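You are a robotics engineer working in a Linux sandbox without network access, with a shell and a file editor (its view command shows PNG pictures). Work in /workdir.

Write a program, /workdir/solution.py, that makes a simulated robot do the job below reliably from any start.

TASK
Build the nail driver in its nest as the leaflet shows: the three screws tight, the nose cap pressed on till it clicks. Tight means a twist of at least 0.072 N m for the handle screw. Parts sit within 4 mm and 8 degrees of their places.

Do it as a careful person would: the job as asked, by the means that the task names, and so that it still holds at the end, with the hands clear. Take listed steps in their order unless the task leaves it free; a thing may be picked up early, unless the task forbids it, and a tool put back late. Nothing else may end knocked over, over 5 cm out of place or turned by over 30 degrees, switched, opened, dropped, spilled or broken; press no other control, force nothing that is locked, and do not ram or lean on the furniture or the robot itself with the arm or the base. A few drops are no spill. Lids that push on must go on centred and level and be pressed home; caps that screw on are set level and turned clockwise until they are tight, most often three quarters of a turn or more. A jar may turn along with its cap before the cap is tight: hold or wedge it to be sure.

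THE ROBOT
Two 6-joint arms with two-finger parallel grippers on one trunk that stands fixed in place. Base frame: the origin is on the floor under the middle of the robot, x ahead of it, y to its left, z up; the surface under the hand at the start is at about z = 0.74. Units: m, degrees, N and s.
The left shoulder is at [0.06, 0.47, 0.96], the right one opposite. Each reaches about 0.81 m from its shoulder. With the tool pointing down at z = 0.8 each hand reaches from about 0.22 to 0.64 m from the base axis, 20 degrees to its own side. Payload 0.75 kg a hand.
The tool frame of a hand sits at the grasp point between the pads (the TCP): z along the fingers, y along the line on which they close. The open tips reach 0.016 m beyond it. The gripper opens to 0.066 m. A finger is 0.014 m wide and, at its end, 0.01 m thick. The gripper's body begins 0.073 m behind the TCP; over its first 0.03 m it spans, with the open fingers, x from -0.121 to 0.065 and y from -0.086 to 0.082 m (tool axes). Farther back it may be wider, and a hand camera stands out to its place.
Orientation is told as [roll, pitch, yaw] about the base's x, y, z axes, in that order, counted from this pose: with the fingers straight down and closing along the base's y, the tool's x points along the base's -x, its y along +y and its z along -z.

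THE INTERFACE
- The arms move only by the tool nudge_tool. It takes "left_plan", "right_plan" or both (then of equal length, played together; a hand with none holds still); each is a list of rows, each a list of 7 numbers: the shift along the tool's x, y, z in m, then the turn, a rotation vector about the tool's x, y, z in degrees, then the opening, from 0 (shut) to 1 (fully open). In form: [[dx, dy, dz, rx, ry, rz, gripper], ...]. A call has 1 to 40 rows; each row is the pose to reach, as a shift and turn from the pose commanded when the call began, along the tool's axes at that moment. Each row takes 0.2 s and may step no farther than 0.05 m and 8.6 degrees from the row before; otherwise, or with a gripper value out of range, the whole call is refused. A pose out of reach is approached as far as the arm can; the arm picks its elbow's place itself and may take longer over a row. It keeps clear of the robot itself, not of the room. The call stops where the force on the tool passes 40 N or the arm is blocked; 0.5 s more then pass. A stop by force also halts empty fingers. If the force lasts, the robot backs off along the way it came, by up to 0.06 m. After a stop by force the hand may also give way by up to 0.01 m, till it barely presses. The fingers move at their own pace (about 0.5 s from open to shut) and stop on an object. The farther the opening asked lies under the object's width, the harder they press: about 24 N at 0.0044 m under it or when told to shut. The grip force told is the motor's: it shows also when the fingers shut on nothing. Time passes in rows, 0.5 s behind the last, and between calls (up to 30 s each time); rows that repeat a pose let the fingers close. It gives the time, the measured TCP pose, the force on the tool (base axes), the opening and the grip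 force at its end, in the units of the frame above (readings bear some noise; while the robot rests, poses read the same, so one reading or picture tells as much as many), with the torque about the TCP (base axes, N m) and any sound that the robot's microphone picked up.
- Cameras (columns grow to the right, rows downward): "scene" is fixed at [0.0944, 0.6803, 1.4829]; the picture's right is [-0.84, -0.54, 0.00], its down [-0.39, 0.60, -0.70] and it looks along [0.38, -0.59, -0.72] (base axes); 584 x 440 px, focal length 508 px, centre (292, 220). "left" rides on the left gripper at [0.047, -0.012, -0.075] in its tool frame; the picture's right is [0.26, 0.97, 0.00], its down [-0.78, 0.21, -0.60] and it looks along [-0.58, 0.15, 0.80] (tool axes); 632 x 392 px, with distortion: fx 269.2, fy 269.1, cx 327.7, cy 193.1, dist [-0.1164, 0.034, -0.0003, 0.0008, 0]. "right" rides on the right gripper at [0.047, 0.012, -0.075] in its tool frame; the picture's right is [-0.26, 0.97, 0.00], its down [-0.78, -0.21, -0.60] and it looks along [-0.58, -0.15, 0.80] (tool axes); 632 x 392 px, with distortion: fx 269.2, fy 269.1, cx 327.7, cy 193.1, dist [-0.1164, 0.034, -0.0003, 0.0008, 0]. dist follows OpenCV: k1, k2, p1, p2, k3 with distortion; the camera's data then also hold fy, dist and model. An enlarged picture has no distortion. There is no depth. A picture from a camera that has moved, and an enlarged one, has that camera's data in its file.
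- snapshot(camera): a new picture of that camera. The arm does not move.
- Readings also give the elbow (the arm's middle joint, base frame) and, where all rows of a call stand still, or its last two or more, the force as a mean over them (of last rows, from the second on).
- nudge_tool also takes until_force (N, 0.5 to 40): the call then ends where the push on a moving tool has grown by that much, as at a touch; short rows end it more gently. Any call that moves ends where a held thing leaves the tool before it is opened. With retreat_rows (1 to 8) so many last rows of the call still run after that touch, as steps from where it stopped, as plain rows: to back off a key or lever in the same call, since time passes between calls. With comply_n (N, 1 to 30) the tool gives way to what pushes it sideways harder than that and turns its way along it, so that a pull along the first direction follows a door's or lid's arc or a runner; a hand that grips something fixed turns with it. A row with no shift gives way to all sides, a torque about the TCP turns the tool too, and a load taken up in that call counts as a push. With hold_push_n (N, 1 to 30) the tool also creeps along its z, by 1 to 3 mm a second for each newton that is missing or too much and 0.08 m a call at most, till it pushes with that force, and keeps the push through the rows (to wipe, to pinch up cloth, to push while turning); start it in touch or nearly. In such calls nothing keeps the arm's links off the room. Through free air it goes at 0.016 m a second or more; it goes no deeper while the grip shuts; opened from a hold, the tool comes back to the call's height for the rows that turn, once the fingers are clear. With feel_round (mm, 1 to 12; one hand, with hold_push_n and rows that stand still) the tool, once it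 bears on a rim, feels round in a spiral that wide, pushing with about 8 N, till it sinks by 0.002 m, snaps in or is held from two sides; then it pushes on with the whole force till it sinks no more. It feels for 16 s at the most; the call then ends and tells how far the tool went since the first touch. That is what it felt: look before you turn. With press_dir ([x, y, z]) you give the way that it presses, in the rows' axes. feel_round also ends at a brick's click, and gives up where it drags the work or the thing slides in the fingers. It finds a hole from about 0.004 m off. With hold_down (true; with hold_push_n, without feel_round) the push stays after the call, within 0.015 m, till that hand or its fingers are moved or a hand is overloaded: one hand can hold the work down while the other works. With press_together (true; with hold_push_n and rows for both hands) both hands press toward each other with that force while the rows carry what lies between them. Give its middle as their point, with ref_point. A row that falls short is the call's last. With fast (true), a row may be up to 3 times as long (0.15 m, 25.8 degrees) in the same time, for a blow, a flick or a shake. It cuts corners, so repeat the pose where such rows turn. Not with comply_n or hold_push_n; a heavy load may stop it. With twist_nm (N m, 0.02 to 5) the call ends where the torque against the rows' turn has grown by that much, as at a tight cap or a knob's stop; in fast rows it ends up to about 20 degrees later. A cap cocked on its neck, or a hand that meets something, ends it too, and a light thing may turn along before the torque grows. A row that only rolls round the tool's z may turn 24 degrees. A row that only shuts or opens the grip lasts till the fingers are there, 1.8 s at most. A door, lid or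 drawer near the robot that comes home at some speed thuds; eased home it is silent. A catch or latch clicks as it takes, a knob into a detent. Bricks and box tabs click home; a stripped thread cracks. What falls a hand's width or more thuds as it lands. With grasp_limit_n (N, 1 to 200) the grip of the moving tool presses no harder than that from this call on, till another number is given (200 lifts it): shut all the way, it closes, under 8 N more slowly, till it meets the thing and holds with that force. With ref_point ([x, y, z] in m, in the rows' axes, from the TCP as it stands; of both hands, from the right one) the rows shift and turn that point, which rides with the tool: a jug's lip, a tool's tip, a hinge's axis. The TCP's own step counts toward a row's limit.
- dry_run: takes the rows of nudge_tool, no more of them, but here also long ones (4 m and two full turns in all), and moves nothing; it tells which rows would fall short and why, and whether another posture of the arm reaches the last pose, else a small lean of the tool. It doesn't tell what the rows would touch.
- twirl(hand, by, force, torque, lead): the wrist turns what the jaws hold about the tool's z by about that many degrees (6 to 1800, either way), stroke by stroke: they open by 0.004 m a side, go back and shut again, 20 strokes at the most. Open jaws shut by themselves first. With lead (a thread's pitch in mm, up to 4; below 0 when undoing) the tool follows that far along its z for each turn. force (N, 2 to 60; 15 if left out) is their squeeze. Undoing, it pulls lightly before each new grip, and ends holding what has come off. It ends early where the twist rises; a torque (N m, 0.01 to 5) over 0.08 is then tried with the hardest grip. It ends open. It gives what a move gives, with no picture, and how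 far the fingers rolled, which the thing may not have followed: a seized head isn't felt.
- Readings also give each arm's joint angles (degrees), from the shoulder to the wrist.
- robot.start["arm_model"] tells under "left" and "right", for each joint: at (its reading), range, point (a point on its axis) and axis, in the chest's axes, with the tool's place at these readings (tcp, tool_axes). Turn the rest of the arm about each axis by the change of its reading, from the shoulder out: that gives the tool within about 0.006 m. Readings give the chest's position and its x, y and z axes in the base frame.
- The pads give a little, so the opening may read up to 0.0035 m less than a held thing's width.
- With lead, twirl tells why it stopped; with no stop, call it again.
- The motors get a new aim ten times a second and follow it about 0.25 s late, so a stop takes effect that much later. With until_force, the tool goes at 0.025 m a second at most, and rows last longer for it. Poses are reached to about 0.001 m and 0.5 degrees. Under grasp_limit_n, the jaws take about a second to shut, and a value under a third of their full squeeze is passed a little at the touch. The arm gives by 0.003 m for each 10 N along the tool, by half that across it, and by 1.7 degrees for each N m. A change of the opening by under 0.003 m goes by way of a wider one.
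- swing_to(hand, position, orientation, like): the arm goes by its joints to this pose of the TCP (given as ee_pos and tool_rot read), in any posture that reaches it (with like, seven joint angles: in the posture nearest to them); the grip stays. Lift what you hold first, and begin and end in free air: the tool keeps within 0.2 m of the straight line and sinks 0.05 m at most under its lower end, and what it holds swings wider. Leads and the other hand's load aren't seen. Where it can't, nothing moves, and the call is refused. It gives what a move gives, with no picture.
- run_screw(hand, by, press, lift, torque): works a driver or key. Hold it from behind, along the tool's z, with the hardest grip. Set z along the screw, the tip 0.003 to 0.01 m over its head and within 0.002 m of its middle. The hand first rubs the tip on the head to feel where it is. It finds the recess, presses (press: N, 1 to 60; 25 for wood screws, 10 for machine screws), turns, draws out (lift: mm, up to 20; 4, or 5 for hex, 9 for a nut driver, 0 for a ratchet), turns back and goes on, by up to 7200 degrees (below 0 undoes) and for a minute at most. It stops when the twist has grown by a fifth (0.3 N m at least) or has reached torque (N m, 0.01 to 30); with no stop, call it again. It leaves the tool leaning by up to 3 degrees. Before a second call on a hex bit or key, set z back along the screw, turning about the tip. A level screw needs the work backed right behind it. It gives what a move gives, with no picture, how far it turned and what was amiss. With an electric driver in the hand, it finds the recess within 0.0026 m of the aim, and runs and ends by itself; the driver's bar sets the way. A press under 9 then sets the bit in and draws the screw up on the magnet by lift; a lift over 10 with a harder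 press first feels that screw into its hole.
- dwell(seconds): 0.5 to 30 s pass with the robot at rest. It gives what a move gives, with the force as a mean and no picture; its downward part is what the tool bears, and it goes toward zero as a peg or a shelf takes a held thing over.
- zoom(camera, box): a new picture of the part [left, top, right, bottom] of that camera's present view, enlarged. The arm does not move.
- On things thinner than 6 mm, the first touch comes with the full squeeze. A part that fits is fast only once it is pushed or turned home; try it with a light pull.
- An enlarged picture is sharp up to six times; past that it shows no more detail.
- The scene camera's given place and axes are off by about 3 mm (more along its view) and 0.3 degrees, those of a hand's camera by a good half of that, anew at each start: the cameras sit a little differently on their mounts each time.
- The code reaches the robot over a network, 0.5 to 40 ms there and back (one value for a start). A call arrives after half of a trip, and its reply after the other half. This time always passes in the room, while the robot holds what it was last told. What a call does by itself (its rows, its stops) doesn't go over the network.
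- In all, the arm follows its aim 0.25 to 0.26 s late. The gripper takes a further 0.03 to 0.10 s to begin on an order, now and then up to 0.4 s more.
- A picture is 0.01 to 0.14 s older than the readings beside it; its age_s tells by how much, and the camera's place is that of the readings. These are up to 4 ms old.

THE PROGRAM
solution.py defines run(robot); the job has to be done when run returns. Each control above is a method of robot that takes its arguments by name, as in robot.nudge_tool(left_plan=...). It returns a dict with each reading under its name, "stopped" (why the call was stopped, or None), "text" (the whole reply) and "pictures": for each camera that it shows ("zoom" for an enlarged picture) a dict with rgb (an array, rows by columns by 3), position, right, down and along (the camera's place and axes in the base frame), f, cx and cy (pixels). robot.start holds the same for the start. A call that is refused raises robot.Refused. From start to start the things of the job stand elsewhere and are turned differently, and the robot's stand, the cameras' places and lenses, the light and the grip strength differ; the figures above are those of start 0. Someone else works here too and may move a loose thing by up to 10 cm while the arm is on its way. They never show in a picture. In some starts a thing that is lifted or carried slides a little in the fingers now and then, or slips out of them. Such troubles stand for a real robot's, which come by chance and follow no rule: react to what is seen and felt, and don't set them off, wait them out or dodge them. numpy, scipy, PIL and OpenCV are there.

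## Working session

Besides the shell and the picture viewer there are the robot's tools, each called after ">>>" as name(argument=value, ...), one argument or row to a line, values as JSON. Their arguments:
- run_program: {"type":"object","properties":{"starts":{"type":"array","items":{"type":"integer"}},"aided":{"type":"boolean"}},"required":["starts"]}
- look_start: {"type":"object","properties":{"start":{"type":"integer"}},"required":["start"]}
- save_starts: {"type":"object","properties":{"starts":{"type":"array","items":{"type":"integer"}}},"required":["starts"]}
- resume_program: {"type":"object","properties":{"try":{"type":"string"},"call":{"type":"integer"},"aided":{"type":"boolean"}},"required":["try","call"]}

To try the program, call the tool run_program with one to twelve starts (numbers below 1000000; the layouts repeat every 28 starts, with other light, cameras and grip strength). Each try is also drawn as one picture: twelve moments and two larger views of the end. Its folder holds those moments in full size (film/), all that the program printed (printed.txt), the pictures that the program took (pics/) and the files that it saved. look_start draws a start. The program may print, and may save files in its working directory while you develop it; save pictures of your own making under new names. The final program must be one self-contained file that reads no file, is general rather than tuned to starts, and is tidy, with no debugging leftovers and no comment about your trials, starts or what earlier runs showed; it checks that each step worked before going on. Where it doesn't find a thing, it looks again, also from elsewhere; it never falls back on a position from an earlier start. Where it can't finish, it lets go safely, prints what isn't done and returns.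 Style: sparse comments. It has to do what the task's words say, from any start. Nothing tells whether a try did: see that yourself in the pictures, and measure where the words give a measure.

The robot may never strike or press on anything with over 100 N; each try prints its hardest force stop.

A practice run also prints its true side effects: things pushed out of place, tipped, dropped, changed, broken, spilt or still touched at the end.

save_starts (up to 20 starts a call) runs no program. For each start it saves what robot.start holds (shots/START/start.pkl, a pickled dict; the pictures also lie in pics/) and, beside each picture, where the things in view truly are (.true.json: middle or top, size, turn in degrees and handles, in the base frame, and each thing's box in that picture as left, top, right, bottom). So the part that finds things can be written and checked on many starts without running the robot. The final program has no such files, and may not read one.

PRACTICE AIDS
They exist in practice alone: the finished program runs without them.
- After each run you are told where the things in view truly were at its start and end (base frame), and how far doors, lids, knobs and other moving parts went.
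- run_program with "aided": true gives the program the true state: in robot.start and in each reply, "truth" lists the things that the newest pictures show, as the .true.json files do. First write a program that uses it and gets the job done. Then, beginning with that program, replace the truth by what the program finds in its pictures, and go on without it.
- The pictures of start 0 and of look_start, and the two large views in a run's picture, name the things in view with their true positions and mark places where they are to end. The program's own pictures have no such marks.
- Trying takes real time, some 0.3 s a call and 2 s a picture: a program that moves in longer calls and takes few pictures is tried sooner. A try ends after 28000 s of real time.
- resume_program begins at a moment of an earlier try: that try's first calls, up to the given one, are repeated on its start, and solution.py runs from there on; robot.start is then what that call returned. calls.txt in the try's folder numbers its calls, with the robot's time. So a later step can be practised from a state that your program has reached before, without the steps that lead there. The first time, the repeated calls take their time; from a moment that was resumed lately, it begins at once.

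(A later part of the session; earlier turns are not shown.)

```bash
cd /workdir; cat src/b_shape.py src/c_view.py src/e_parts.py
```

```text
# ---------------------------------------------------------------- shapes (in mm)

# How a thing's edge shows: weights on log RGB that fall on going outward, and on any contrast where that fails.
ANY, LIGHT, DARK = (0, 0, 0, .5), (.3, .5, .2, 0), (-.3, -.5, -.2, 0)
BLACK, STEEL, METAL = (-1.7, -.25, 1.45, 0), (-1.3, 0, .7, 0), (-1.5, 0, 1.5, .5)
GREY, GOLD, RED, GREEN = (-1.5, 0, 1.5, 0), (.6, .4, -1, 0), (1, -.7, -.3, 0), (-1, 1, 0, 0)
WOOD, PAD, WIRE = (.8, .4, -.6, 0), (.3, -.8, .2, 0), (0, 0, 0, .28)


class Solid:
    """A convex body."""

    def __init__(self, corners, look=None):
        self.corners = np.asarray(corners, float) * MM
        self.planes = np.unique(ConvexHull(self.corners).equations.round(7), axis=0)
        self.look, self.centre = look, self.corners.mean(axis=0)
        self.radius = norm(self.corners - self.centre, axis=1).max() + MM

    def hides(self, eye, P, margin):
        sight, centre = P - eye, self.centre - eye
        aside = centre @ centre - (sight @ centre) ** 2 / np.einsum('ij,ij->i', sight, sight)
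        near = aside < (self.radius + margin) ** 2
        if near.any():
            normals, offsets = self.planes[:, :3], self.planes[:, 3] - margin
            start, slope = normals @ eye + offsets, sight[near] @ normals.T + 1e-15
            t = -start / slope
            near[near] = np.where(slope < 0, t, 0).max(axis=1) < np.where(slope > 0, t, 1).min(axis=1, initial=1)
        return near

    def cloud(self, step):
        points = [self.corners]
        for a, b, c in self.corners[ConvexHull(self.corners).simplices]:
            n = int(max(norm(b - a), norm(c - a), norm(c - b)) / step) + 1
            u, v = np.array(np.triu_indices(n + 1))[..., None] / n
            points.append(a + u * (b - a) + (1 - v) * (c - a))
        points = np.vstack(points)
        return points[np.unique(np.round(points / (0.7 * step)), axis=0, return_index=True)[1]]

    def top(self, T, xy):
        """The height of the body at T over these places; 0 beside it."""
        normals = self.planes[:, :3] @ T[:3, :3].T
        rise = np.where(abs(normals[:, 2]) < 1e-6, 1e-6, normals[:, 2])
        z = (normals @ T[:3, 3] - self.planes[:, 3] - xy @ normals[:, :2].T) / rise
        upper = z[..., rise > 0].min(axis=-1)
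        return upper * (upper >= z[..., rise < 0].max(axis=-1))


class Rim:
    """An edge line; it runs anticlockwise round its face, seen from outside."""

    def __init__(self, points, facing=Z, look=ANY, closed=True):
        points = np.asarray(points, float) * MM
        self.points = np.vstack([points, points[:1]]) if closed else points
        self.facing, self.look = np.asarray(facing, float), look


class Shape:
    """Solids, of which the first `surfaces` may bear other things, with more edge lines and with hollows."""

    def __init__(self, solids, rims=(), hollows=(), surfaces=0):
        self.solids, self.rims, self.hollows, self.surfaces = list(solids), list(rims), list(hollows), surfaces
        self.corners = np.vstack([s.corners for s in self.solids])
        self.middle = (self.corners.min(axis=0) + self.corners.max(axis=0)) / 2
        self.members, self.guises = [(self, np.eye(4))], [self]

    def hides(self, eye, P, margin):
        return np.any([s.hides(eye, P, margin) for s in self.solids], axis=0)

    def cloud(self, step):
        """Points on the solids' surfaces, about `step` mm apart."""
        return np.vstack([s.cloud(step * MM) for s in self.solids])

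    def edges(self, T, step):
        """Visible edge points, their directions and looks, with the shape at T before a camera."""
        eye = inv(T)[:3, 3]
        rows = [np.zeros((0, 10))]
        rows += [dotted(r.points, r.look, step) for r in self.rims if (eye - r.points[0]) @ r.facing > 0]
        for s in self.solids:
            seen = apply(T, s.corners)
            if s.look and seen[:, 2].min() > 0.01:
                ring = cv2.convexHull(np.float32(seen[:, :2] / seen[:, 2:]), clockwise=True, returnPoints=False)[:, 0]
                line = dotted(s.corners[np.append(ring, ring[0])], s.look, step)
                for other in self.solids:
                    if other is not s and other.look == s.look and norm(other.centre - s.centre) < other.radius + s.radius:
                        line = line[~other.hides(eye, 2 * line[:, :3] - eye, -0.2 * MM)]
                rows.append(line)
        rows = np.vstack(rows)
        return rows[~self.hides(eye, rows[:, :3], -0.2 * MM)]


class Coil(Shape):
    """A spring, which shows in a different guise for each way that it may have rolled."""

    def __init__(self, length, radius, wire, turns):
        super().__init__([lathe([(-length / 2, radius + wire), (length / 2, radius + wire)], STEEL)])
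        a = np.linspace(0, 2 * np.pi * turns, 16 * turns + 1)
        self.line = np.c_[length * (a / a[-1] - 0.5), -radius * np.sin(a), radius * np.cos(a)] * MM
        self.wire = wire * MM
        self.guises = [Group([(self, turn(X, a))]) for a in range(0, 360, 90)]

    def edges(self, T, step):
        eye, rows = inv(T)[:3, 3], dotted(self.line, WIRE, 1.5 * step)
        sights = rows[:, :3] - eye
        aside = unit(np.cross(sights, rows[:, 3:6])) * self.wire
        rows = np.vstack([np.c_[rows[:, :3] + s * aside, s * rows[:, 3:6], rows[:, 6:]] for s in (1, -1)])
        middles = unit(dotted(self.line, WIRE, self.wire / 2)[:, :3] - eye)
        gaps = cKDTree(middles).query(unit(rows[:, :3] - eye))[0] * norm(rows[:, :3] - eye, axis=1)
        return rows[gaps > 0.9 * self.wire]


class Group:
    """Shapes that are looked for together, from (shape, pose) pairs."""

    def __init__(self, members):
        self.members, self.guises = members, [self]
        self.corners = np.vstack([apply(T, shape.corners) for shape, T in members])
        self.middle = self.corners.mean(axis=0)


def dotted(line, look, step):
    parts = np.diff(line, axis=0)
    ends = np.cumsum(norm(parts, axis=1))
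    at = np.arange(step / 2, ends[-1], step)
    k = np.searchsorted(ends, at)
    along = unit(parts[k])
    return np.hstack([line[k + 1] - along * (ends[k] - at)[:, None], along, np.tile(look, (len(at), 1))])


def circle(centre, radius, axis=Z, n=24):
    a = np.arange(n)[:, None] * 2 * np.pi / n
    u = unit(np.cross(axis, (0.6, 0.8, 0.01)))
    return np.asarray(centre) + radius * (np.cos(a) * u + np.sin(a) * np.cross(axis, u))


def lathe(profile, look=None, axis=X, at=(0, 0, 0)):
    return Solid(np.vstack([circle(at + s * axis, r, axis) for s, r in profile]), look)


def block(xs, ys, zs, look=None):
    return Solid(list(itertools.product(xs, ys, zs)), look)


def slab(xs, ys, zs, radii, bevels, look):
    """A block with rounded upright edges and bevels below and above."""
    def ring(inset, z):
        (x0, x1), (y0, y1) = np.array([xs, ys]) + (inset, -inset)
        return level(rounded(np.c_[(x0, x1, x1, x0), (y0, y0, y1, y1), radii]), z)
    return Solid(np.vstack([ring(bevels[0], zs[0]), ring(0, zs[0] + bevels[0]),
                            ring(0, zs[1] - bevels[1]), ring(bevels[1], zs[1])]), look)


def level(points, z):
    return np.c_[points, np.full(len(points), z)]


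def rounded(corners):
    """An outline from (x, y, corner radius) rows."""
    corners, out = np.array(corners, float), []
    for before, (*at, r), after in zip(np.roll(corners, 1, 0), corners, np.roll(corners, -1, 0)):
        u, v = unit(before[:2] - at), unit(after[:2] - at)
        for a in np.linspace(0, np.pi / 2, 6 if r else 1):
            out.append(at + r * (u * (1 - np.sin(a)) + v * (1 - np.cos(a))))
    return np.array(out)


# ---------------------------------------------------------------- pictures

def agreement(fall, looks):
    """How well the falls of log RGB (points, colours, rows, columns) across edge points agree with their looks."""
    shown = np.einsum('ncvu,nc->nvu', fall, np.float32(looks[:, :3]))
    shown, plain = shown / (abs(shown) + 0.08), looks[:, 3] > 0
    contrast = np.sqrt(np.einsum('ncvu,ncvu->nvu', fall[plain], fall[plain]))
    shown[plain] += contrast / (contrast + 0.16) * (1 - np.maximum(shown[plain], 0))
    return shown


class View:
    """An undistorted picture, the camera's believed pose and what is known to block its sight."""

    def __init__(self, picture, pose, blockers=()):
        self.rgb = np.ascontiguousarray(picture['rgb'])
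        self.soft = cv2.GaussianBlur(self.rgb.astype(np.float32), (0, 0), 0.7) + 10
        self.f, self.centre = picture['f'], np.array([picture['cx'], picture['cy']]) - 0.5
        self.size = np.array(self.rgb.shape[1::-1])
        self.pose = pose
        self.blockers = []
        for shape, T in blockers:
            uv = self.project(apply(T, shape.corners))
            self.blockers.append((shape, inv(T) @ pose, uv.min(axis=0) - 5, uv.max(axis=0) + 5))

    def pixels(self, P):
        """Pixels of points given in the camera's frame."""
        return self.centre + self.f * P[..., :2] / np.maximum(P[..., 2:], 1e-3)

    def project(self, P):
        return self.pixels(apply(inv(self.pose), P))

    def on_level(self, pixel, z):
        ray = np.r_[(pixel - self.centre) / self.f, 1] @ self.pose[:3, :3].T
        return self.pose[:3, 3] + ray * (z - self.pose[2, 3]) / ray[2]

    def sample(self, pixels):
        pixels = np.float32(pixels)
        return cv2.remap(self.soft, pixels[..., 0], pixels[..., 1], cv2.INTER_LINEAR, borderMode=cv2.BORDER_REPLICATE)

    def free(self, P, subject=None):
        """Which points of the camera's frame are in the picture and not hidden by anything but the subject."""
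        uv = self.pixels(P)
        ok = (P[:, 2] > 0.02) & (uv > 2).all(axis=1) & (uv < self.size - 3).all(axis=1)
        for shape, back, low, high in self.blockers:
            behind = ok & (uv > low).all(axis=1) & (uv < high).all(axis=1)
            if shape is not subject and behind.any():
                nearer = P[behind] - 5 * MM * unit(P[behind])
                ok[behind] = ~shape.hides(back[:3, 3], apply(back, nearer), 0.7 * MM)
        return ok

    def edges(self, shape, T, gap=5):
        """Edge points of the shape at T (camera's frame), their pixels, outward normals and looks."""
        step, rows = gap * np.clip(apply(T, shape.corners)[:, 2].mean(), 0.07, 3) / self.f, []
        for member, M in shape.members:
            line = member.edges(T @ M, step)
            line = line[self.free(apply(T @ M, line[:, :3]), member)]
            rows.append(np.c_[apply(M, line[:, :3]), line[:, 3:6] @ M[:3, :3].T, line[:, 6:]])
        rows = np.vstack(rows)
        uv = self.pixels(apply(T, rows[:, :3]))
        along = unit(self.pixels(apply(T, rows[:, :3] + 1e-4 * rows[:, 3:6])) - uv)
        return rows[:, :3], uv, np.c_[-along[:, 1], along[:, 0]], rows[:, 6:]

    def strength(self, uv, normals, looks, offsets):
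        """How well an edge shows at each offset along each normal."""
        at = uv[:, None] + offsets[..., None] * normals[:, None]
        inner, outer = self.sample(at - normals[:, None]), self.sample(at + normals[:, None])
        fall, light = np.log(inner / outer), (inner + outer).sum(axis=2)
        shown, plain = np.einsum('nkc,nc->nk', fall, looks[:, :3]), looks[:, 3:]
        shown = np.where((shown.max(axis=1, keepdims=True) < 0.09) & (plain > 0), plain * norm(fall, axis=2), shown)
        return shown * light / light.mean(axis=1, keepdims=True)

    def fit(self, shape, pose, cov, reach=8, start=None):
        """Fits the shape's edges, with `pose` and `cov` as the prior.

        Gives the pose, its covariance and the share of the edges that were found.
        """
        prior, weight = inv(self.pose) @ pose, inv(cov)
        T = prior if start is None else inv(self.pose) @ start
        for wide in np.geomspace(reach, 2.5, 6):
            P, uv, normals, looks = self.edges(shape, T)
            if len(P) < 8:
                return pose, cov, 0.0
            offsets = np.arange(-np.ceil(wide) - 1, np.ceil(wide) + 1.1, 0.5)
            s = self.strength(uv, normals, looks, offsets)
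            before, peak, after = s[:, :-2], s[:, 1:-1], s[:, 2:]
            merit = np.sqrt(np.maximum(peak, 0)) * (peak >= before) * (peak > after)
            pick = np.arange(len(P)), np.argmax(merit * np.exp(-(offsets[1:-1] / wide) ** 2), axis=1)
            bend = np.maximum(2 * peak[pick] - before[pick] - after[pick], 1e-6)
            found = offsets[1:-1][pick[1]] + np.clip(0.25 * (after[pick] - before[pick]) / bend, -.5, .5)
            trust = np.clip((merit[pick] ** 2 - 0.02) / 0.08, 0, 1)
            goal = uv + found[:, None] * normals
            for _ in range(4):
                seen = apply(T, P)
                miss = np.sum((goal - self.pixels(seen)) * normals, axis=1)
                slope = np.c_[normals, -np.sum(normals * seen[:, :2], axis=1) / seen[:, 2]] * self.f / seen[:, 2:]
                slope = slope @ T[:3, :3]
                J = np.c_[slope, np.cross(P, slope)]
                w = trust / (1 + (miss / (0.3 * wide)) ** 2) ** 2 / max(2.0, len(P) / 60)
                info = weight + J.T @ (w[:, None] * J)
                T = T @ twist(np.linalg.solve(info, J.T @ (w * miss) - weight @ untwist(inv(prior) @ T)))
        return self.pose @ T, inv(info), float(np.mean(trust * (abs(miss) < 1.3)))

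    def search(self, shape, poses, reach):
        """Slides each pose across the picture by up to `reach` pixels; gives the best one and where it slid to."""
        blur = max(1.0, reach / 14)
        n = int(reach / blur)
        corners = np.clip(self.project(np.vstack([apply(T, shape.corners) for T in poses])), 0, self.size)
        near = 1 - 0.1 * np.sum((np.mgrid[-n:n + 1, -n:n + 1] / max(n, 1)) ** 2, axis=0)
        low = np.int32(np.clip(corners.min(axis=0) - reach - 4, 0, self.size - 8 * blur))
        high = np.int32(np.clip(corners.max(axis=0) + reach + 4, low + 8 * blur, self.size))
        crop = self.soft[low[1]:high[1], low[0]:high[0]]
        small = cv2.GaussianBlur(np.log(cv2.resize(crop, None, fx=1 / blur, fy=1 / blur, interpolation=cv2.INTER_AREA)), (0, 0), 0.8)
        slopes = np.array([cv2.split(cv2.Sobel(small, -1, *d, ksize=1, scale=-0.5)) for d in ((1, 0), (0, 1))])
        slopes = np.pad(slopes, [(0, 0)] * 2 + [(n + 1, n + 2)] * 2)
        windows = np.lib.stride_tricks.sliding_window_view(slopes, (2 * n + 1,) * 2, (2, 3))
        results, gap = [], max(2.5 * blur, np.ptp(corners, axis=0).max() / 50)
        for pose in poses:
            T = inv(self.pose) @ pose
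            P, uv, normals, looks = self.edges(shape, T, gap)
            u, v = (np.int32((uv - low + 0.5) / blur) + 1).T
            fall = np.einsum('dcnvu,nd->ncvu', windows[:, :, v, u], np.float32(normals))
            score = agreement(fall, looks).sum(axis=0) * near
            v, u = np.unravel_index(np.argmax(score), score.shape)
            T[:2, 3] += np.array([u - n, v - n]) * blur * (apply(T, P)[:, 2].mean() if len(P) else 0) / self.f
            results.append((score.max() / (len(uv) + 10), pose, self.pose @ T))
        return max(results, key=lambda r: r[0])[1:]

    def sees(self, shape, pose):
        """The share of the shape's edges that are in sight."""
        T = inv(self.pose) @ pose
        if not self.free(apply(T, shape.corners), shape).any():
            return 0.0
        rows = shape.edges(T, np.ptp(shape.corners) / 20)
        return self.free(apply(T, rows[:, :3]), shape).sum() / max(len(rows), 1)

    def track(self, shape, poses, cov, reach):
        """Finds the shape within `reach` mm of one of these poses."""
        T = inv(self.pose) @ poses[0]
        depths = apply(T, self.edges(shape, T, 12)[0])[:, 2]
        pixels = reach * MM * self.f / max(depths.mean() if len(depths) else 0.2, 0.05)
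        found = [(guise, *self.search(guise, poses, pixels)) for guise in shape.guises]
        return max((self.fit(guise, pose, cov, max(5, pixels / 8), start) for guise, pose, start in found), key=lambda fit: fit[2])

    def covered(self, solids):
        """The pixels that (solid, pose before the camera) pairs cover."""
        mask = np.zeros(self.rgb.shape[:2], np.float32)
        for solid, T in solids:
            seen = apply(T, solid.corners)
            if seen[:, 2].max() > 0.02:
                seen[:, 2] = np.maximum(seen[:, 2], 0.01)
                cv2.fillConvexPoly(mask, cv2.convexHull(np.int32(self.pixels(seen))), 1)
        return mask

    def clear(self):
        """The pixels that show nothing known, bare surfaces aside."""
        known = [(solid, inv(back)) for shape, back, _, _ in self.blockers for solid in shape.solids[shape.surfaces:]]
        return 1 - cv2.dilate(self.covered(known), np.ones((7, 7)))

# ---------------------------------------------------------------- the things
# The nest's frame: x from the handle's rear to its nose, z up from the plate, the grip toward -y.

HALF = 17
HOLES = [(9.3, -6), (132.1, -28), (25.3, -93.8)]
PEGS = [(9.3, 10), (117, -28)]
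PINS = [(-5.4, 0), (30, 25.4), (120, 25.4), (155.4, 14.5), (155.4, -14.5), (85, -25.4), (3.6, -86), (46.4, -86)]
BOLTS = [(85, -105.5), (186.4, -105.5), (186.4, -51.5)]
POCKETS = [(41.1, 61.8), (66, 74.7), (79, 105.7), (109.8, 132.1), (136.3, 143)]
NEST = Shape([block((-17, 202.7), (-121.9, 36.1), (-1.2, -0.9), GREY), block((186.5, 199), (-15.5, 15.5), (0, 13))]
             + [lathe([(0, 4.8), (7, 4.8), (11.3, 2.9)], DARK, Z, (x, y, 0)) for x, y in PINS]
             + [lathe([(0, 7), (4, 7)], None, Z, (x, y, 0)) for x, y in BOLTS], surfaces=1)
BOARD = Shape([block((-120, 120), (-56, 56), (0, 8), ANY)]
              + [block((x - 5, x + 5), (14, 41), (8, 18)) for x in (-100, -24)]
              + [block((x - a, x + a), (y - b, y + b), (8, 10.4)) for x, y, a, b in (
                  (-83, -32, 22, 10), (-4, -32, 18, 10), (51, -32, 7, 11), (96, -32, 6, 8), (87, 27.5, 17, 11))], surfaces=1)
SOCKETS = [(-48, 0), (-8, 0), (32, 0)]
STAND = Shape([block((-74.7, 74.7), (-24, 24), (0, 21), ANY)], [Rim(circle((*at, 21.5), 3), look=DARK) for at in SOCKETS])
RACK = Shape([block((-38, 38), (-34.5, 126.5), (-6, 60), ANY),
              lathe([(86, 12), (169, 15), (175, 14), (183, 10)], GOLD, Z, (0, 90, 0))])
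LEAFLET = Shape([Solid([(x, y, z) for x, z in ((-1, 0), (154, 280), (200, 0)) for y in (-210, 210)])],
                [Rim([(45, 210, 85), (0, 210, 5), (0, -210, 5), (45, -210, 85)], (-.87, 0, .5), GREY, False)])


def shell(height, bevels):
    return [slab(xs, ys, (0, height), radii, bevels, RED) for xs, ys, radii in (
        ((0, 149.7), (-19.9, 19.9), (5.5, 4.5, 4.5, 5.5)), ((9, 41), (-104.7, 0), (7.3, 7.3, 0, 0)),
        ((109.7, 140.7), (-36.8, 0), (6.2, 6.2, 0, 0)))]


def pegged_half():
    sides = [[(18.2, 0), (18.2, 11.2), (32.9, 11.2), (32.9, 9.2), (41.1, 9.2)]]
    sides += [[(a, 9.2), (a, 16.8), (b, 16.8), (b, 9.2)] for a, b in POCKETS]
    lines = [np.array(line)[::-s] * (1, s) for line in sides for s in (1, -1)]
    slot = np.array([(41, 10.4), (37.9, 10.4), (37.9, 16.8), (29.1, 16.8), (29.1, 4.8), (12, 4.8)])
    lines.append(np.vstack([slot, slot[::-1] * (1, -1)]) + (0, -39.9))
    lines.append([(12.2, -83.6), (37.9, -83.6), (37.9, -59.9), (12.2, -59.9), (12.2, -83.6)])
    rims = [Rim(level(line, HALF), look=DARK, closed=False) for line in lines]
    rims += [Rim(circle((*at, HALF), 2.7), look=DARK) for at in HOLES]
    pegs = [lathe([(HALF, 2.4), (HALF + 5, 2)], None, Z, (*at, 0)) for at in PEGS]
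    return Shape(shell(HALF, (3, 0)) + pegs, rims, [block(xs, (-16.8, 16.8), (0, 7)) for xs in POCKETS])


CLOSED = Shape(shell(2 * HALF, (3, 3)), [Rim(circle((*at, 2 * HALF), 3.1), look=DARK) for at in HOLES])
HEAD = Shape([lathe([(0, 4.4), (2.6, 4.4), (4, 3.5)], METAL, Z)], [Rim(circle((0, 0, 4), 2.9))])
RESTING, RECESS = 4.8, 2.0


def rod(look, *steps):
    """A turned part from (start, end, radius) steps."""
    return Shape([lathe([(a, r - 0.7), (a + 0.7, r), (b - 0.7, r), (b, r - 0.7)], look) for a, b, r in steps])


# A grasp's skew is how the part turns as the fingers shut on it.
STRAIGHT = np.eye(4)
Grasp = namedtuple('Grasp', 'pose width cost skew', defaults=[STRAIGHT])


def pinches(at, across, width, depth, cost=0.0, leans=range(-45, 46, 5)):
    """Grasps round a point, with the fingers' lowest corner `depth` mm below it."""
    grasps = []
    for y, lean in itertools.product((across, -across), leans):
        R = rot(y * lean * DEG) @ np.c_[np.cross(Z, y), y, -Z]
        slope = -R[2, 0]
        along = np.clip(7 * slope, -3.5, 3.5)
        p = at - R @ (TIP + along * X) - Z * (depth - slope * (5 * np.sign(slope) - along))
        grasps.append(Grasp(frame(R, p * MM), width, cost))
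    return grasps


class Thing:
    """Something on the table; its pose is None while unknown."""

    def __init__(self, name, shape):
        self.name, self.shape, self.pose = name, shape, None
        self.relief = None, []

    @property
    def middle(self):
        return apply(self.pose, self.shape.middle)


class Part(Thing):
    """A loose part. It belongs at `home`, gets there by `route` (mm along the nest and up) and may fall `drop` mm.

    It looks alike when turned about `axis`, if it has one.
    """

    def __init__(self, name, shape, home, grasps, route, drop=1.0, axis=None, weight=0.0, cradle=None):
        super().__init__(name, shape)
        self.home, self.grasps, self.route, self.drop = shift(*home), grasps, route, drop
        self.axis, self.weight, self.cradle, self.spares = axis, weight, cradle, list(grasps)
        self.spins = self.plays = np.array([np.eye(4)] if axis is None else [turn(axis, a) for a in range(0, 360, 5)])
        self.points, self.lead = shape.cloud(6), shape.middle
        self.fitted, self.cradled, self.sought = False, cradle is not None, False
        self.look = next((s.look for s in shape.solids if s.look), DARK)
        self.rests, self.slack = [(np.eye(4), range(0, 360, 12))], 3.0


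def make_parts():
    def half(name, shape, z):
        grasps = pinches((58, 0, HALF), Y, 40, 10) + pinches((70, 0, HALF), Y, 40, 10, 0.1)
        grasps += pinches((98, 0, HALF), Y, 40, 10, 0.6) + pinches((25, -66, HALF), X, 32, 10, 1.5)
        grasps += pinches((125, -8.5, HALF), Y, 57, 10, 3) + pinches((25, -98, HALF), X, 32, 10, 3)
        part = Part(name, shape, (0, 0, z), grasps, [(0, 16), (0, 0)], weight=0.7)
        part.slack = 1.3
        for a in (-24, -12, 12, 24):
            skew = shift(64) @ turn(Z, a) @ shift(-64)
            part.spares += [g._replace(skew=skew) for g in pinches((64, 0, HALF), Y, 40, 10, 1 + abs(a) / 24)]
        return part

    def round_part(name, shape, home, width, holds, route, drop, cradle, weight=0.0):
        grasps = sum((pinches((x, 0, 0), Y, width, depth, cost) for x, depth, cost in holds), [])
        return Part(name, shape, (*home, HALF), grasps, route, drop, X, weight, shift(*cradle))

    drilled = Shape(shell(HALF, (0, 3)), [Rim(circle((*at, HALF), 3.1), look=DARK) for at in HOLES])
    buffer = Shape([lathe([(-7, 9.8), (-5.8, 11), (5.8, 11), (7, 9.8)], METAL)])
    tee = [(11.1, 9.6), (-5.7, 9.6), (-5.7, 15.5), (-11.8, 15.5)]
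    button = Shape([slab((-12, -5.5), (-15.7, 15.7), (-7, 7), [0.8] * 4, (0.5, 0.5), BLACK),
                    slab((-8, 11.3), (-9.8, 9.8), (-7, 7), [0.8] * 4, (0.5, 0.5), BLACK)],
                   [Rim([(x, s * y, s * 7) for x, y in tee + [(x, -y) for x, y in tee[::-1]]], s * Z, BLACK) for s in (1, -1)])
    screw = Shape([lathe([(-24.9, 1.7), (-24.1, 2.3), (0, 2.3)], METAL, Z), *HEAD.solids], HEAD.rims)
    cross = np.vstack([apply(turn(Z, a), [(5.1, -1.2, 220), (5.1, 1.2, 220), (1.2, 1.2, 220)]) for a in (0, 90, 180, 270)])
    pads = [Rim([(s * 20.7, s * y, z) for y, z in ((-12.9, 126), (12.9, 126), (12.9, 190), (-12.9, 190))], s * X, PAD)
            for s in (1, -1)]
    driver = Shape([slab((-20.7, 20.7), (-20.7, 20.7), (112.3, 220), [6.4] * 4, (5.6, 5.6), GREEN),
                    block((-3.6, 3.6), (-30.5, -10), (98.5, 105.5), RED), block((-3.6, 3.6), (10, 21), (98.5, 105.5)),
                    lathe([(86, 7), (94, 14.2), (112.3, 14.2)], DARK, Z), lathe([(0, 1), (7, 3), (86, 3.4)], None, Z)],
                   [Rim(cross, look=LIGHT), *pads])
    screw_grasps = pinches((0, 0, 1), Y, 9, 4, 0, range(-45, 1, 5))
    screw_grasps += [Grasp(turn(Y, -90) @ g.pose, 9, 1.0) for g in pinches((1, 0, 0), Y, 9, 3, 0, (30, 35, 40)) if g.pose[0, 2] < 0]
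    parts = [
        half('pegged half', pegged_half(), 0),
        round_part('tube', rod(METAL, (-67.5, 24, 8.5), (-55.7, -50.1, 12.9), (0, 67.5, 6.8)), (192.5, 0), 17,
               [(-18, 5, 0), (-12, 5, 0.1), (0, 5, 0.5), (14, 5, 1)], [(0, 14), (0, 0)], 2, (-37.5, 27.5, 22), 1.3),
        round_part('buffer', buffer, (25.5, 0), 22, [(0, 2, 0)], [(2, 13), (2, 7), (-1, 7), (-0.5, 2)], 6.5, (51, -32, 19)),
        round_part('ram', rod(GOLD, (-26.5, 17.4, 8.75), (0, 26.5, 3.8)), (97, 0), 17.5,
               [(-4, 4.5, 0), (-4, 2.5, 0.3), (-9, 3, 0.6), (1, 3, 0.6)], [(-5, 12), (-5, 0), (2, 0)], 6, (-78, -32, 17), 0.9),
        round_part('ram spring', Coil(36.4, 7.8, 1, 7), (51.7, 0), 18,
               [(0, 4.5, 0), (0, 2.5, 0.3), (-4, 3, 0.5), (4, 3, 0.5)], [(0, 21), (0, 13), (0, 0)], 6, (-4, -32, 17)),
        round_part('button spring', Coil(16, 3.95, 0.55, 6), (20.8, -39.9), 9, [(0, 1, 0)], [(2, 10), (2, 3.5)], 5, (96, -32, 12.5)),
        Part('button', button, (42.8, -39.9, HALF),
             pinches((5, 0, 7), Y, 20, 6) + pinches((3, 0, 7), Y, 20, 5, 0.2) + pinches((-9, 0, 7), Y, 32, 5, 0.6),
             [(4, 15), (4, 9), (0, 9), (0, 0)], 2),
        half('drilled half', drilled, HALF),
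        *[Part('screw', screw, (*at, 2 * HALF), screw_grasps, [(0, 28), (0, 21.5), (0, 11)], 12, Z) for at in HOLES],
        round_part('cap', rod(METAL, (-17, 17, 11)), (258, 0), 22, [(4, 4, 0), (0, 4, 0.3)], [(27, 0), (12, 0)], 0, (87, 27.5, 19)),
        Part('driver', driver, (0, 0, 0), pinches((0, 0, 142), Y, 41, 4, 0, (60, 65, 70)), [], weight=2.5),
    ]
    parts[-2].lead = -17 * MM * X
    parts[6].spares += pinches((-0.3, 0, 7), X, 23.3, 8, 0.3)
    parts[-1].plays, parts[-1].lead = parts[-3].spins, np.zeros(3)
    for part in parts:
        if part.name == 'screw':
            part.lead, part.tight = -25 * MM * Z, False
            part.rests = [(np.eye(4), [0]), (turn(Y, 85.5), range(0, 360, 20))]
    return parts
```

```bash
cd /workdir; cat src/f_bench.py src/h_search.py src/i_plan.py
```

```text
# ---------------------------------------------------------------- the bench

MAP_CORNER, MAP_SIZE = np.array([0.0, -0.8]), np.array([1000, 1600])
WIDENINGS, CEILING = (1, 3, 21), 1.3
SIGHT = unit(np.array([-0.4, 0, 0.92]))
Shot = namedtuple('Shot', 'arm angles width picture')


def raised(T, mm, way=Z):
    return frame(p=way * mm * MM) @ T


def unsure(view, pose, move, tilt):
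    """The covariance of a pose, as it seems from a camera whose own is known to so many mm and degrees."""
    return carried(inv(view.pose) @ pose, spread(move, tilt))


def loose(shape, pose, move, spin):
    """The covariance of the pose of a thing that may have slid by so many mm and turned by so many degrees."""
    return carried(frame(p=-apply(pose, shape.middle)) @ pose, spread([move, move, 0.2], [0.2, 0.2, spin]))


def turned(shape, pose, angles):
    middle = apply(pose, shape.middle)
    return [flat(*middle, a * DEG) @ frame(p=-middle) @ pose for a in angles]


def rested(shape, pose, seen):
    """The pose, slid and turned about the upright to where the shape was seen."""
    a, b = apply(pose, shape.middle), apply(seen, shape.middle)
    return flat(b[0], b[1], a[2], heading(seen @ inv(pose))) @ frame(p=-a) @ pose


def relief(thing):
    """The thing's heights on a grid of 1 mm: the grid's window, and the heights in it at each widening."""
    if thing.relief[0] is not thing.pose:
        corners = (apply(thing.pose, thing.shape.corners)[:, :2] - MAP_CORNER) / MM
        low = np.clip(np.int32(corners.min(axis=0)) - 11, 0, MAP_SIZE - 1)
        high = np.clip(np.int32(corners.max(axis=0)) + 13, 1, MAP_SIZE)
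        window = slice(low[0], high[0]), slice(low[1], high[1])
        xy = np.moveaxis(np.mgrid[window], 0, -1) * MM + MAP_CORNER
        heights = np.max([s.top(thing.pose, xy) for s in thing.shape.solids], axis=0)
        for hollow in thing.shape.hollows:
            floor = hollow.top(thing.pose, xy)
            heights = np.where(floor > 0, floor, heights)
        thing.relief = thing.pose, (window, [cv2.dilate(np.float32(heights), np.ones((n, n))) for n in WIDENINGS])
    return thing.relief[1]


class Terrain:
    """How high things stand over the table, as they are and widened for safety."""

    def __init__(self, things, floor):
        self.floor = floor
        self.exact, self.near, self.wide = maps = np.full((3, *MAP_SIZE), TABLE, np.float32)
        maps[:, :160, 570:1030] = np.linspace(4, TABLE, 160)[:, None]
        for (rows, columns), heights in (relief(t) for t in things if t.pose is not None):
            maps[:, rows, columns] = np.maximum(maps[:, rows, columns], heights)

    @staticmethod
    def at(heights, P):
        cells = np.clip(np.int32((P[..., :2] - MAP_CORNER) / MM + 0.5), 0, MAP_SIZE - 1)
        return heights[cells[..., 0], cells[..., 1]]

    def sunk(self, heights, T, points):
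        """How many mm the points must rise to be clear."""
        P = apply(T, points)
        return (self.at(heights, P) - P[:, 2]).max() / MM

    def finger_lift(self, T, width, heights=None):
        points = FINGER_POINTS + np.sign(FINGER_POINTS[:, 1:2]) * Y * width / 2 * MM
        return self.sunk(self.near if heights is None else heights, T, points)

    def body_lift(self, arm, T):
        return max(self.sunk(self.wide, T, PALM_POINTS) + 3, self.sunk(self.wide, arm.forearm(T), FOREARM_POINTS) + 10)

    def flight_lift(self, arm, T):
        """How far the hand, with what it holds, must rise to move about freely."""
        lifts = [self.body_lift(arm, T) + 8, self.finger_lift(T, arm.opening if arm.held is None else arm.width, self.wide) + 12,
                 (self.floor - apply(T, TIP * MM)[2]) / MM + 8]
        if arm.held:
            lifts += [self.sunk(self.wide, T @ arm.hold, arm.held.points) + 12,
                      (self.floor - apply(T @ arm.hold, arm.held.points)[:, 2].min()) / MM + 4]
        return max(lifts)


class Bench:
    """Both arms and all that is known of the table."""

    def __init__(self, robot):
        self.robot = robot
        self.arms = self.left, self.right = Arm(robot, 'left'), Arm(robot, 'right')
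        self.nest, self.board, self.stand = Thing('nest', NEST), Thing('board', BOARD), Thing('screw stand', STAND)
        self.rack, self.leaflet = Thing('screwdriver block', RACK), Thing('leaflet', LEAFLET)
        self.parts = make_parts()
        self.halves, self.screws = [self.parts[0], self.parts[7]], self.parts[8:11]
        self.cap, self.driver = self.parts[11:]
        self.things = [self.nest, self.board, self.stand, self.rack, self.leaflet, *self.parts]
        self.shots, self.sightings = [], []
        self.active, self.watcher, self.floor, self.edge = None, None, 1.01, 0.0
        self.random = np.random.default_rng(0)

    def part(self, name):
        return next(t for t in self.things if t.name == name)

    def terrain(self, *without):
        return Terrain([t for t in self.things if t not in without], self.floor)

    def on_table(self, xy):
        """Whether places lie on this station's part of the table."""
        if self.nest.pose is None:
            return xy[..., 0] > self.edge
        return (xy[..., 0] > self.edge + 0.006) & (abs(xy[..., 1] - self.nest.middle[1] + 0.035) < 0.47)

    def other(self, arm):
        return self.left if arm is self.right else self.right

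    def hop(self, arm, start, goal, terrain):
        """A path up, over and down between two poses, no higher than it must be; empty if there is none."""
        ups = np.maximum([terrain.flight_lift(arm, T) for T in (start, goal)], 0)
        for _ in range(8):
            a, b = raised(start, ups[0]), raised(goal, ups[1])
            if max(a[2, 3], b[2, 3]) > CEILING:
                break
            path = arm.sweep(b, a)
            poses = [arm.forward(q) for q in path]
            lifts = [terrain.flight_lift(arm, T) for T in poses]
            if max(lifts) < 2:
                rise = arm.straight(a, 0.025, start) + [arm.inverse(a)] if ups[0] > 2 else []
                return rise + path + (path[-1:] * 2 + arm.straight(goal, 0.02, b) if ups[1] > 2 else [])
            worst = poses[np.argmax(lifts)][2, 3] + max(lifts) * MM
            ups = np.maximum(ups, (worst - np.array([start[2, 3], goal[2, 3]])) / MM + 2)
        return []

    def way(self, arm, goal):
        """A free path to a pose, if need be by way of another one high up."""
        terrain, start = self.terrain(), arm.pose
        path = self.hop(arm, start, goal, terrain)
        for _ in range(60):
            if path:
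                return path
            place = np.array([0.38, -arm.side * 0.3, 1.1]) + self.random.normal(size=3) * (0.05, 0.1, 0.02)
            via = frame(rot(Z * self.random.uniform(-np.pi, np.pi)) @ DOWN, place)
            if arm.reaches(via, 5):
                legs = self.hop(arm, start, via, terrain), self.hop(arm, via, goal, terrain)
                path = all(legs) and legs[0] + legs[1]
        raise Failed('no free way for the %s arm' % arm.name)

    def travel(self, arm, goal):
        if self.active not in (None, arm):
            self.park(self.active)
        self.active = arm
        arm.follow(self.way(arm, goal))

    def park(self, arm):
        self.active = arm
        self.travel(arm, frame(DOWN, (0.3, -arm.side * 0.5, 1.1)))
        self.active = None

    def outlooks(self, arm, point, distance, count, lean):
        """Hand poses, drawn at random, from which the camera looks at a point."""
        leans = Rotation.from_rotvec(self.random.normal(size=(count, 3)) * (lean, lean, 0))
        turns = Rotation.from_rotvec(np.outer(self.random.uniform(-np.pi, np.pi, count), Z))
        poses = np.tile(np.eye(4), (count, 1, 1))
        poses[:, :3, :3] = R = (leans * turns).as_matrix() @ DOWN
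        poses[:, :3, 3] = point - R @ (SIGHT * distance + arm.mount[:3, 3])
        return poses, R @ SIGHT, arm.strain(poses) - np.sum(R * arm.pose[:3, :3], axis=(1, 2)) / 4

    def vantage(self, arm, point, distance, choice=400):
        """A free pose from which the hand's camera looks down at a point; less choice gives more variety."""
        terrain = self.terrain()
        for _ in range(12):
            poses, sights, cost = self.outlooks(arm, point, distance, choice, 0.35)
            for k in np.argsort(cost + 20 * sights[:, 2])[:np.isfinite(cost).sum()]:
                if arm.reaches(poses[k], 12) and terrain.flight_lift(arm, poses[k]) < 0:
                    return poses[k]
            distance *= 1.05
        return None

    def side_path(self, worker, points, tools):
        """A path for the free hand to where it sees the points from the side, with the worker at these poses."""
        arm, terrain, point = self.other(worker), self.terrain(), points.mean(axis=0)
        taken = cKDTree(np.vstack([worker.body(T) for T in tools]))
        own = unit(point - (tools[0] @ worker.mount)[:3, 3])
        blockers = [(shape, inv(tools[0])) for shape in (PALM, fingers(worker.width))]
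        blockers += [(t.shape, inv(t.pose)) for t in self.things if t.pose is not None]
        draws = [(d, *self.outlooks(arm, point, d, 500, 0.55)) for d in (0.18, 0.21, 0.25, 0.3)]
        poses = np.vstack([draw[1] for draw in draws])
        cost = np.concatenate([strain / 3 + 4 * (sights @ own) ** 2 + ((sights[:, 2] + 0.5) / 0.2) ** 2 + 20 * d
                               for d, _, sights, strain in draws])

        def apart(T):
            return taken.query(arm.body(T), distance_upper_bound=0.04)[0].min() > 0.035

        def in_sight(T):
            eye = apply(T, arm.mount[:3, 3])
            return not (OPEN.hides(arm.mount[:3, 3], apply(inv(T), points), 6 * MM).any()
                        or any(shape.hides(apply(back, eye), apply(back, points), MM).any() for shape, back in blockers))

        for T in poses[np.argsort(cost)[:min(np.isfinite(cost).sum(), 400)]]:
            if arm.reaches(T, 10) and in_sight(T) and apart(T) and terrain.flight_lift(arm, T) < 0:
                path = self.way(arm, T)
                if all(apart(arm.forward(q)) for q in path):
                    return path
        return None

    @contextmanager
    def watching(self, worker, points, tools):
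        """Has the free hand watch the points for a while."""
        arm, path = self.other(worker), self.side_path(worker, points, tools)
        home, arm.opening = arm.joints, SPAN
        if path:
            arm.follow(path)
            self.watcher = arm
        try:
            yield
        finally:
            if path:
                self.watcher = None
                arm.follow(path[::-1] + [home])

    def shot(self, arm, points=None, margin=20):
        """A picture from a hand, enlarged round the points (with a margin in mm) if any are given."""
        camera = arm.pose @ arm.mount
        box = np.array([130, 0, 530, 248])
        if points is not None:
            P = apply(inv(camera), points)
            depth = max(np.median(P[:, 2]), 0.06)
            uv = P[:, :2] / np.maximum(P[:, 2:], 0.02)
            r2 = np.minimum(np.sum(uv ** 2, axis=1, keepdims=True), 2)
            uv = np.clip(269 * uv * (1 - 0.116 * r2 + 0.034 * r2 ** 2) + (328, 193), 0, (632, 392))
            share = ((np.ptp(uv, axis=0) + 2 * margin * MM * 269 / depth) / (632, 392)).max()
            half = np.array([316, 196]) * np.clip(max(share, 0.05 / depth), 0.17, 0.9)
            middle = np.clip((uv.min(axis=0) + uv.max(axis=0)) / 2, half, (632, 392) - half)
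            box = np.r_[middle - half, middle + half]
        return Shot(arm, arm.angles, arm.width, arm.picture(box))

    def view(self, arm, points, margin):
        return self.recall(self.shot(arm, points, margin))

    def recall(self, shot):
        """The view that a shot gives, with all that is known by now."""
        arm = shot.arm
        hand = arm.forward(shot.angles + arm.offsets)
        blockers = [(fingers(shot.width), hand)] + [(t.shape, t.pose) for t in self.things if t.pose is not None]
        blockers += [(a.held.shape, a.pose @ a.hold) for a in self.arms if a.held]
        if arm is self.watcher:
            worker = self.other(arm)
            blockers += [(fingers(worker.width), worker.pose), (PALM, worker.pose)]
        return View(shot.picture, hand @ arm.mount, blockers)

    def find_fingers(self, arm, shots):
        """Corrects the camera's place on the hand by the open fingers, which alone stay sharp in the mean of the shots."""
        shots = [shot for shot in shots if shot.arm is arm]
        mean = np.uint8(np.mean([shot.picture['rgb'] for shot in shots], axis=0))
        view, shape = View({**shots[0].picture, 'rgb': mean}, arm.mount), fingers(np.median([shot.width for shot in shots]))
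        cov = carried(inv(arm.mount), spread([2, 2, 4], 0.17))
        fits = [view.fit(shape, np.eye(4), cov, 6, view.search(shape, [shift(z=z)], 30)[1]) for z in range(-9, 10, 3)]
        T, _, share = max(fits, key=lambda fit: fit[2])
        log('fingers', arm.name, np.array([f[2] for f in fits]), untwist(T)[:3] / MM)
        if share > 0.6:
            arm.mount = inv(T) @ arm.mount

    def sight_nest(self, shot):
        """Looks for the nest in a shot, and calibrates on it if it shows well."""
        view, pose = self.recall(shot), self.nest.pose
        known = sum(s[0] is shot.arm for s in self.sightings)
        cov = unsure(view, pose, 10, 3)
        seen = view.track(NEST, turned(NEST, pose, range(-12, 13, 6) if known < 3 else [0]), cov, 50 if known < 3 else 20)[0]
        seen, cov, share = view.fit(NEST, pose, cov, 4, seen)
        if share > 0.75:
            seen = inv(view.pose) @ seen
            weight = inv(np.linalg.cholesky(2 * cov + carried(seen, spread(0.6, 0.12))))
            self.sightings.append((shot.arm, shot.angles, seen, weight))
            self.calibrate()

    def calibrate(self):
        """Fits the joints' offsets and the nest's place to all sightings."""
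        def place(x):
            return flat(*x[12:14], TABLE + PLATE, x[14])

        def misses(x):
            out = [x[:12] / np.tile([1.5, 1, 1, 3, 2, 4], 2) / DEG]
            for arm, angles, seen, weight in self.sightings:
                offsets = x[:6] if arm is self.left else x[6:12]
                miss = weight @ untwist(inv(arm.forward(angles + offsets) @ arm.mount @ seen) @ place(x))
                out.append(miss / (1 + miss @ miss / 30) ** 0.25)
            return np.concatenate(out)

        start = np.r_[self.left.offsets, self.right.offsets, self.nest.pose[:2, 3], heading(self.nest.pose)]
        x = least_squares(misses, start, x_scale=0.01, ftol=1e-3).x
        self.left.offsets, self.right.offsets, self.nest.pose = x[:6], x[6:12], place(x)

class Searcher(Bench):
    """Looks round the table."""

    def shoot(self, arm, point, distance, choice=400, points=None, margin=20):
        """Goes to look at a point and takes a shot; None if the arm cannot get a view of it."""
        pose = self.vantage(arm, np.asarray(point), distance, choice)
        if pose is None:
            return None
        arm.opening = SPAN
        self.travel(arm, pose)
        return self.shot(arm, points, margin)

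    def nearer(self, point):
        return min(self.arms, key=lambda a: norm(a.shoulder - point) - 0.04 * (a is self.active))

    def overview(self, jog=0.0):
        spots = [(x + jog, y + jog, TABLE) for k, y in enumerate(np.arange(0.36, -0.5, -0.16))
                 for x in (0.32, 0.48, 0.64)[::(-1) ** k]] + [(0.52, -0.45 + jog, 0.85), (0.45, -0.3 + jog, 0.85)]
        shots = [self.shoot(self.left if y > -0.03 else self.right, (x, y, z), 0.39) for x, y, z in spots]
        return [shot for shot in shots if shot]

    def first_look(self):
        """Calibrates the cameras and the arms, and finds everything."""
        for arm in self.arms:
            arm.settle()
        self.park(self.right)
        driver = self.driver
        for jog in (0, 0.05, -0.05):
            self.shots += self.overview(jog)
            for arm in self.arms:
                self.find_fingers(arm, self.shots)
            survey = Survey(self, self.shots)
            if self.nest.pose is None:
                self.edge = survey.table_edge()
                self.nest.pose = survey.find_nest()
            if self.nest.pose is None:
                continue
            for k in survey.best_views(NEST, self.nest.pose, 12):
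                self.sight_nest(self.shots[k])
            survey = Survey(self, self.shots)
            self.leaflet.pose, driver.pose = survey.find_leaflet(), survey.find_driver()
            if self.leaflet.pose is not None and driver.pose is not None:
                break
        if self.nest.pose is None or driver.pose is None:
            raise Failed('the nest or the screwdriver was not found')
        if self.leaflet.pose is None:
            self.leaflet.pose = flat(self.nest.middle[0] + 0.25, self.nest.middle[1], TABLE, 0)
        self.rack.pose, self.floor = driver.pose, TABLE + 0.09
        for arm in (self.right, self.left):
            self.tune(arm)
        self.take_stock(self.shots)
        self.floor = TABLE + 0.04

    def tune(self, arm):
        """Finishes an arm's calibration with near views of the nest."""
        for distance in np.linspace(0.28, 0.19, 6):
            shot = self.shoot(arm, self.nest.middle, distance, 12, apply(self.nest.pose, NEST.corners), 15)
            if shot:
                self.shots.append(shot)
                self.sight_nest(shot)

    def take_stock(self, shots):
        """Finds all that is missing in these shots."""
        if self.driver.pose is None and not self.held(self.driver):
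            self.driver.pose = Survey(self, shots).find_driver()
            self.rack.pose = self.rack.pose if self.driver.pose is None else self.driver.pose
        if self.board.pose is None and any(p.cradled for p in self.parts):
            self.board.pose = Survey(self, shots).find_board()
        for part in self.missing():
            if part.cradled:
                part.pose = None if self.board.pose is None else self.board.pose @ part.cradle
            elif part in self.halves:
                part.pose = Survey(self, shots).find_part(part)
        if self.stand.pose is None:
            self.stand.pose = Survey(self, shots).find_stand()
        small = [p for p in self.missing() if not p.cradled and p not in (*self.halves, self.driver)]
        for name in dict.fromkeys(p.name for p in small):
            alike, tried = [p for p in small if p.name == name], []
            for poses in Survey(self, shots).candidates(alike[0], 7):
                if not alike:
                    break
                middle = apply(poses[0], alike[0].shape.middle)
                if all(norm(point - middle) > 0.02 for point in tried):
                    alike[0].pose = self.inspect(alike[0], middle)
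                    tried.append(middle if alike[0].pose is None else alike[0].middle)
                    alike = [p for p in alike if p.pose is None]

    def held(self, part):
        return any(arm.held is part for arm in self.arms)

    def missing(self):
        return [p for p in self.parts if p.pose is None and not p.fitted and not self.held(p)]

    def inspect(self, part, point):
        """Looks closely for a small part round a point."""
        arm, size = self.nearer(point), np.ptp(part.shape.corners) / MM
        shots = [self.shoot(arm, point, 0.2, choice, point[None], 30 + size / 2) for choice in (200, 8, 8)]
        survey = Survey(self, [shot for shot in shots if shot])
        poses = survey.scan(part, point, 14 + size / 6) if survey.views else []
        others = [p.middle for p in self.parts if p is not part and p.pose is not None and p.name == part.name]
        poses = [T for T in poses if all(norm(apply(T, part.shape.middle) - other) > 8 * MM for other in others)]
        pose = survey.best(part.shape, [[T] for T in poses], 3, 0.55)
        for v in survey.views if poses else (): show(v, part, survey.debug[1] if survey.debug[1] is not None else poses[0], survey.score)
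        log('inspect', part.name, point / MM, len(poses), '%.2f' % (survey.score if poses else 0), pose is not None and pose[2, 2].round(1))
        return pose

    def find(self, part, near):
        """Looks for a part round a place, then all over the table."""
        log('FIND', part.name, near / MM)
        part.cradled, part.sought = part.cradled and not part.sought, True
        if not part.cradled and part not in (*self.halves, self.driver):
            part.pose = None
            part.pose = self.inspect(part, near)
            if part.pose is not None:
                return
        for jog in (None, 0.04, -0.04):
            for thing in [self.board] + [p for p in self.parts if p.cradled] if part.cradled else [part]:
                thing.pose = None
            if jog is None:
                spots = [(near[0] + x, near[1] + y, TABLE) for x, y in ((0, 0), (.06, 0), (0, .06), (-.06, 0), (0, -.06))]
                shots = [shot for shot in (self.shoot(self.nearer(near), spot, 0.32) for spot in spots) if shot]
            else:
                shots = self.overview(jog)
            if shots:
                self.take_stock(shots)
            if part.pose is not None:
                return
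        raise Failed('the %s was not found' % part.name)

# ---------------------------------------------------------------- choosing grasps

Stance = namedtuple('Stance', 'cost tool spin gap lift')
Move = namedtuple('Move', 'cost arm grasp pick places')


def way_out(T):
    """The steepest direction in which the fingers can leave what is between them."""
    return unit(Z - T[2, 1] * T[:3, 1])


def stance(arm, pose, spins, grasp, terrain, gaps, drop=0.0):
    """The easiest way for an arm to have a part in this grasp at this pose, or up to `drop` mm over it."""
    tools = pose @ spins @ grasp.pose
    costs, best = arm.strain(tools), None
    for k in np.argsort(costs)[:np.isfinite(costs).sum()]:
        if best and best.cost < costs[k]:
            break
        T = tools[k]
        if not (arm.reaches(T, 4) and arm.reaches(raised(T, 45), 2)):
            continue
        for gap in gaps:
            lift = max(terrain.finger_lift(raised(T, h, way_out(T)), grasp.width + 2 * gap) for h in (0, 8, 20)) + 1
            cost = costs[k] + 0.3 * (gaps[0] - gap) + 0.25 * max(lift, 0)
            if lift <= drop and (not best or cost < best.cost) and terrain.body_lift(arm, raised(T, max(lift, 0))) < 0:
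                best = Stance(cost, T, spins[k], gap, max(lift, 0))
    return best


def estimates(arm, grasps, pose, spins, picking):
    """For each grasp, the least strain of holding a part at this pose."""
    tools = np.array([g.skew @ g.pose if picking else g.pose for g in grasps])
    return arm.strain((pose @ spins)[:, None] @ tools).min(axis=0)


def ranked(arms, part, grasps, pose, goals):
    """(least cost, arm, grasp) for all ways to take a part from a pose to goals, the easiest first."""
    options = []
    for arm in arms:
        least = estimates(arm, grasps, pose, part.spins, True)
        least += sum(estimates(arm, grasps, goal, part.plays, False) for goal in goals)
        options += [(cost + g.cost, arm, g) for cost, g in zip(least, grasps)]
    return sorted(options, key=lambda o: o[0])


def plan(arms, part, grasps, goals, terrain):
    """The easiest way to take a part from where it lies and hold it at each of the goals, or None."""
    best, limit = None, np.inf
    for least, arm, grasp in ranked(arms, part, grasps, part.pose, goals):
        if least >= limit:
            break
        gaps = (min(6, (SPAN - grasp.width) / 2), 3) if grasp.skew is STRAIGHT else (10,)
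        stances = [stance(arm, part.pose, part.spins @ grasp.skew, grasp, terrain, gaps)]
        for goal in goals:
            stances.append(stances[-1] and stance(arm, goal, part.plays, grasp, terrain, (3,), part.drop))
        if stances[-1] and grasp.cost + sum(s.cost for s in stances) < limit:
            limit = grasp.cost + sum(s.cost for s in stances)
            best = Move(limit, arm, grasp, stances[0], stances[1:])
    return best
```

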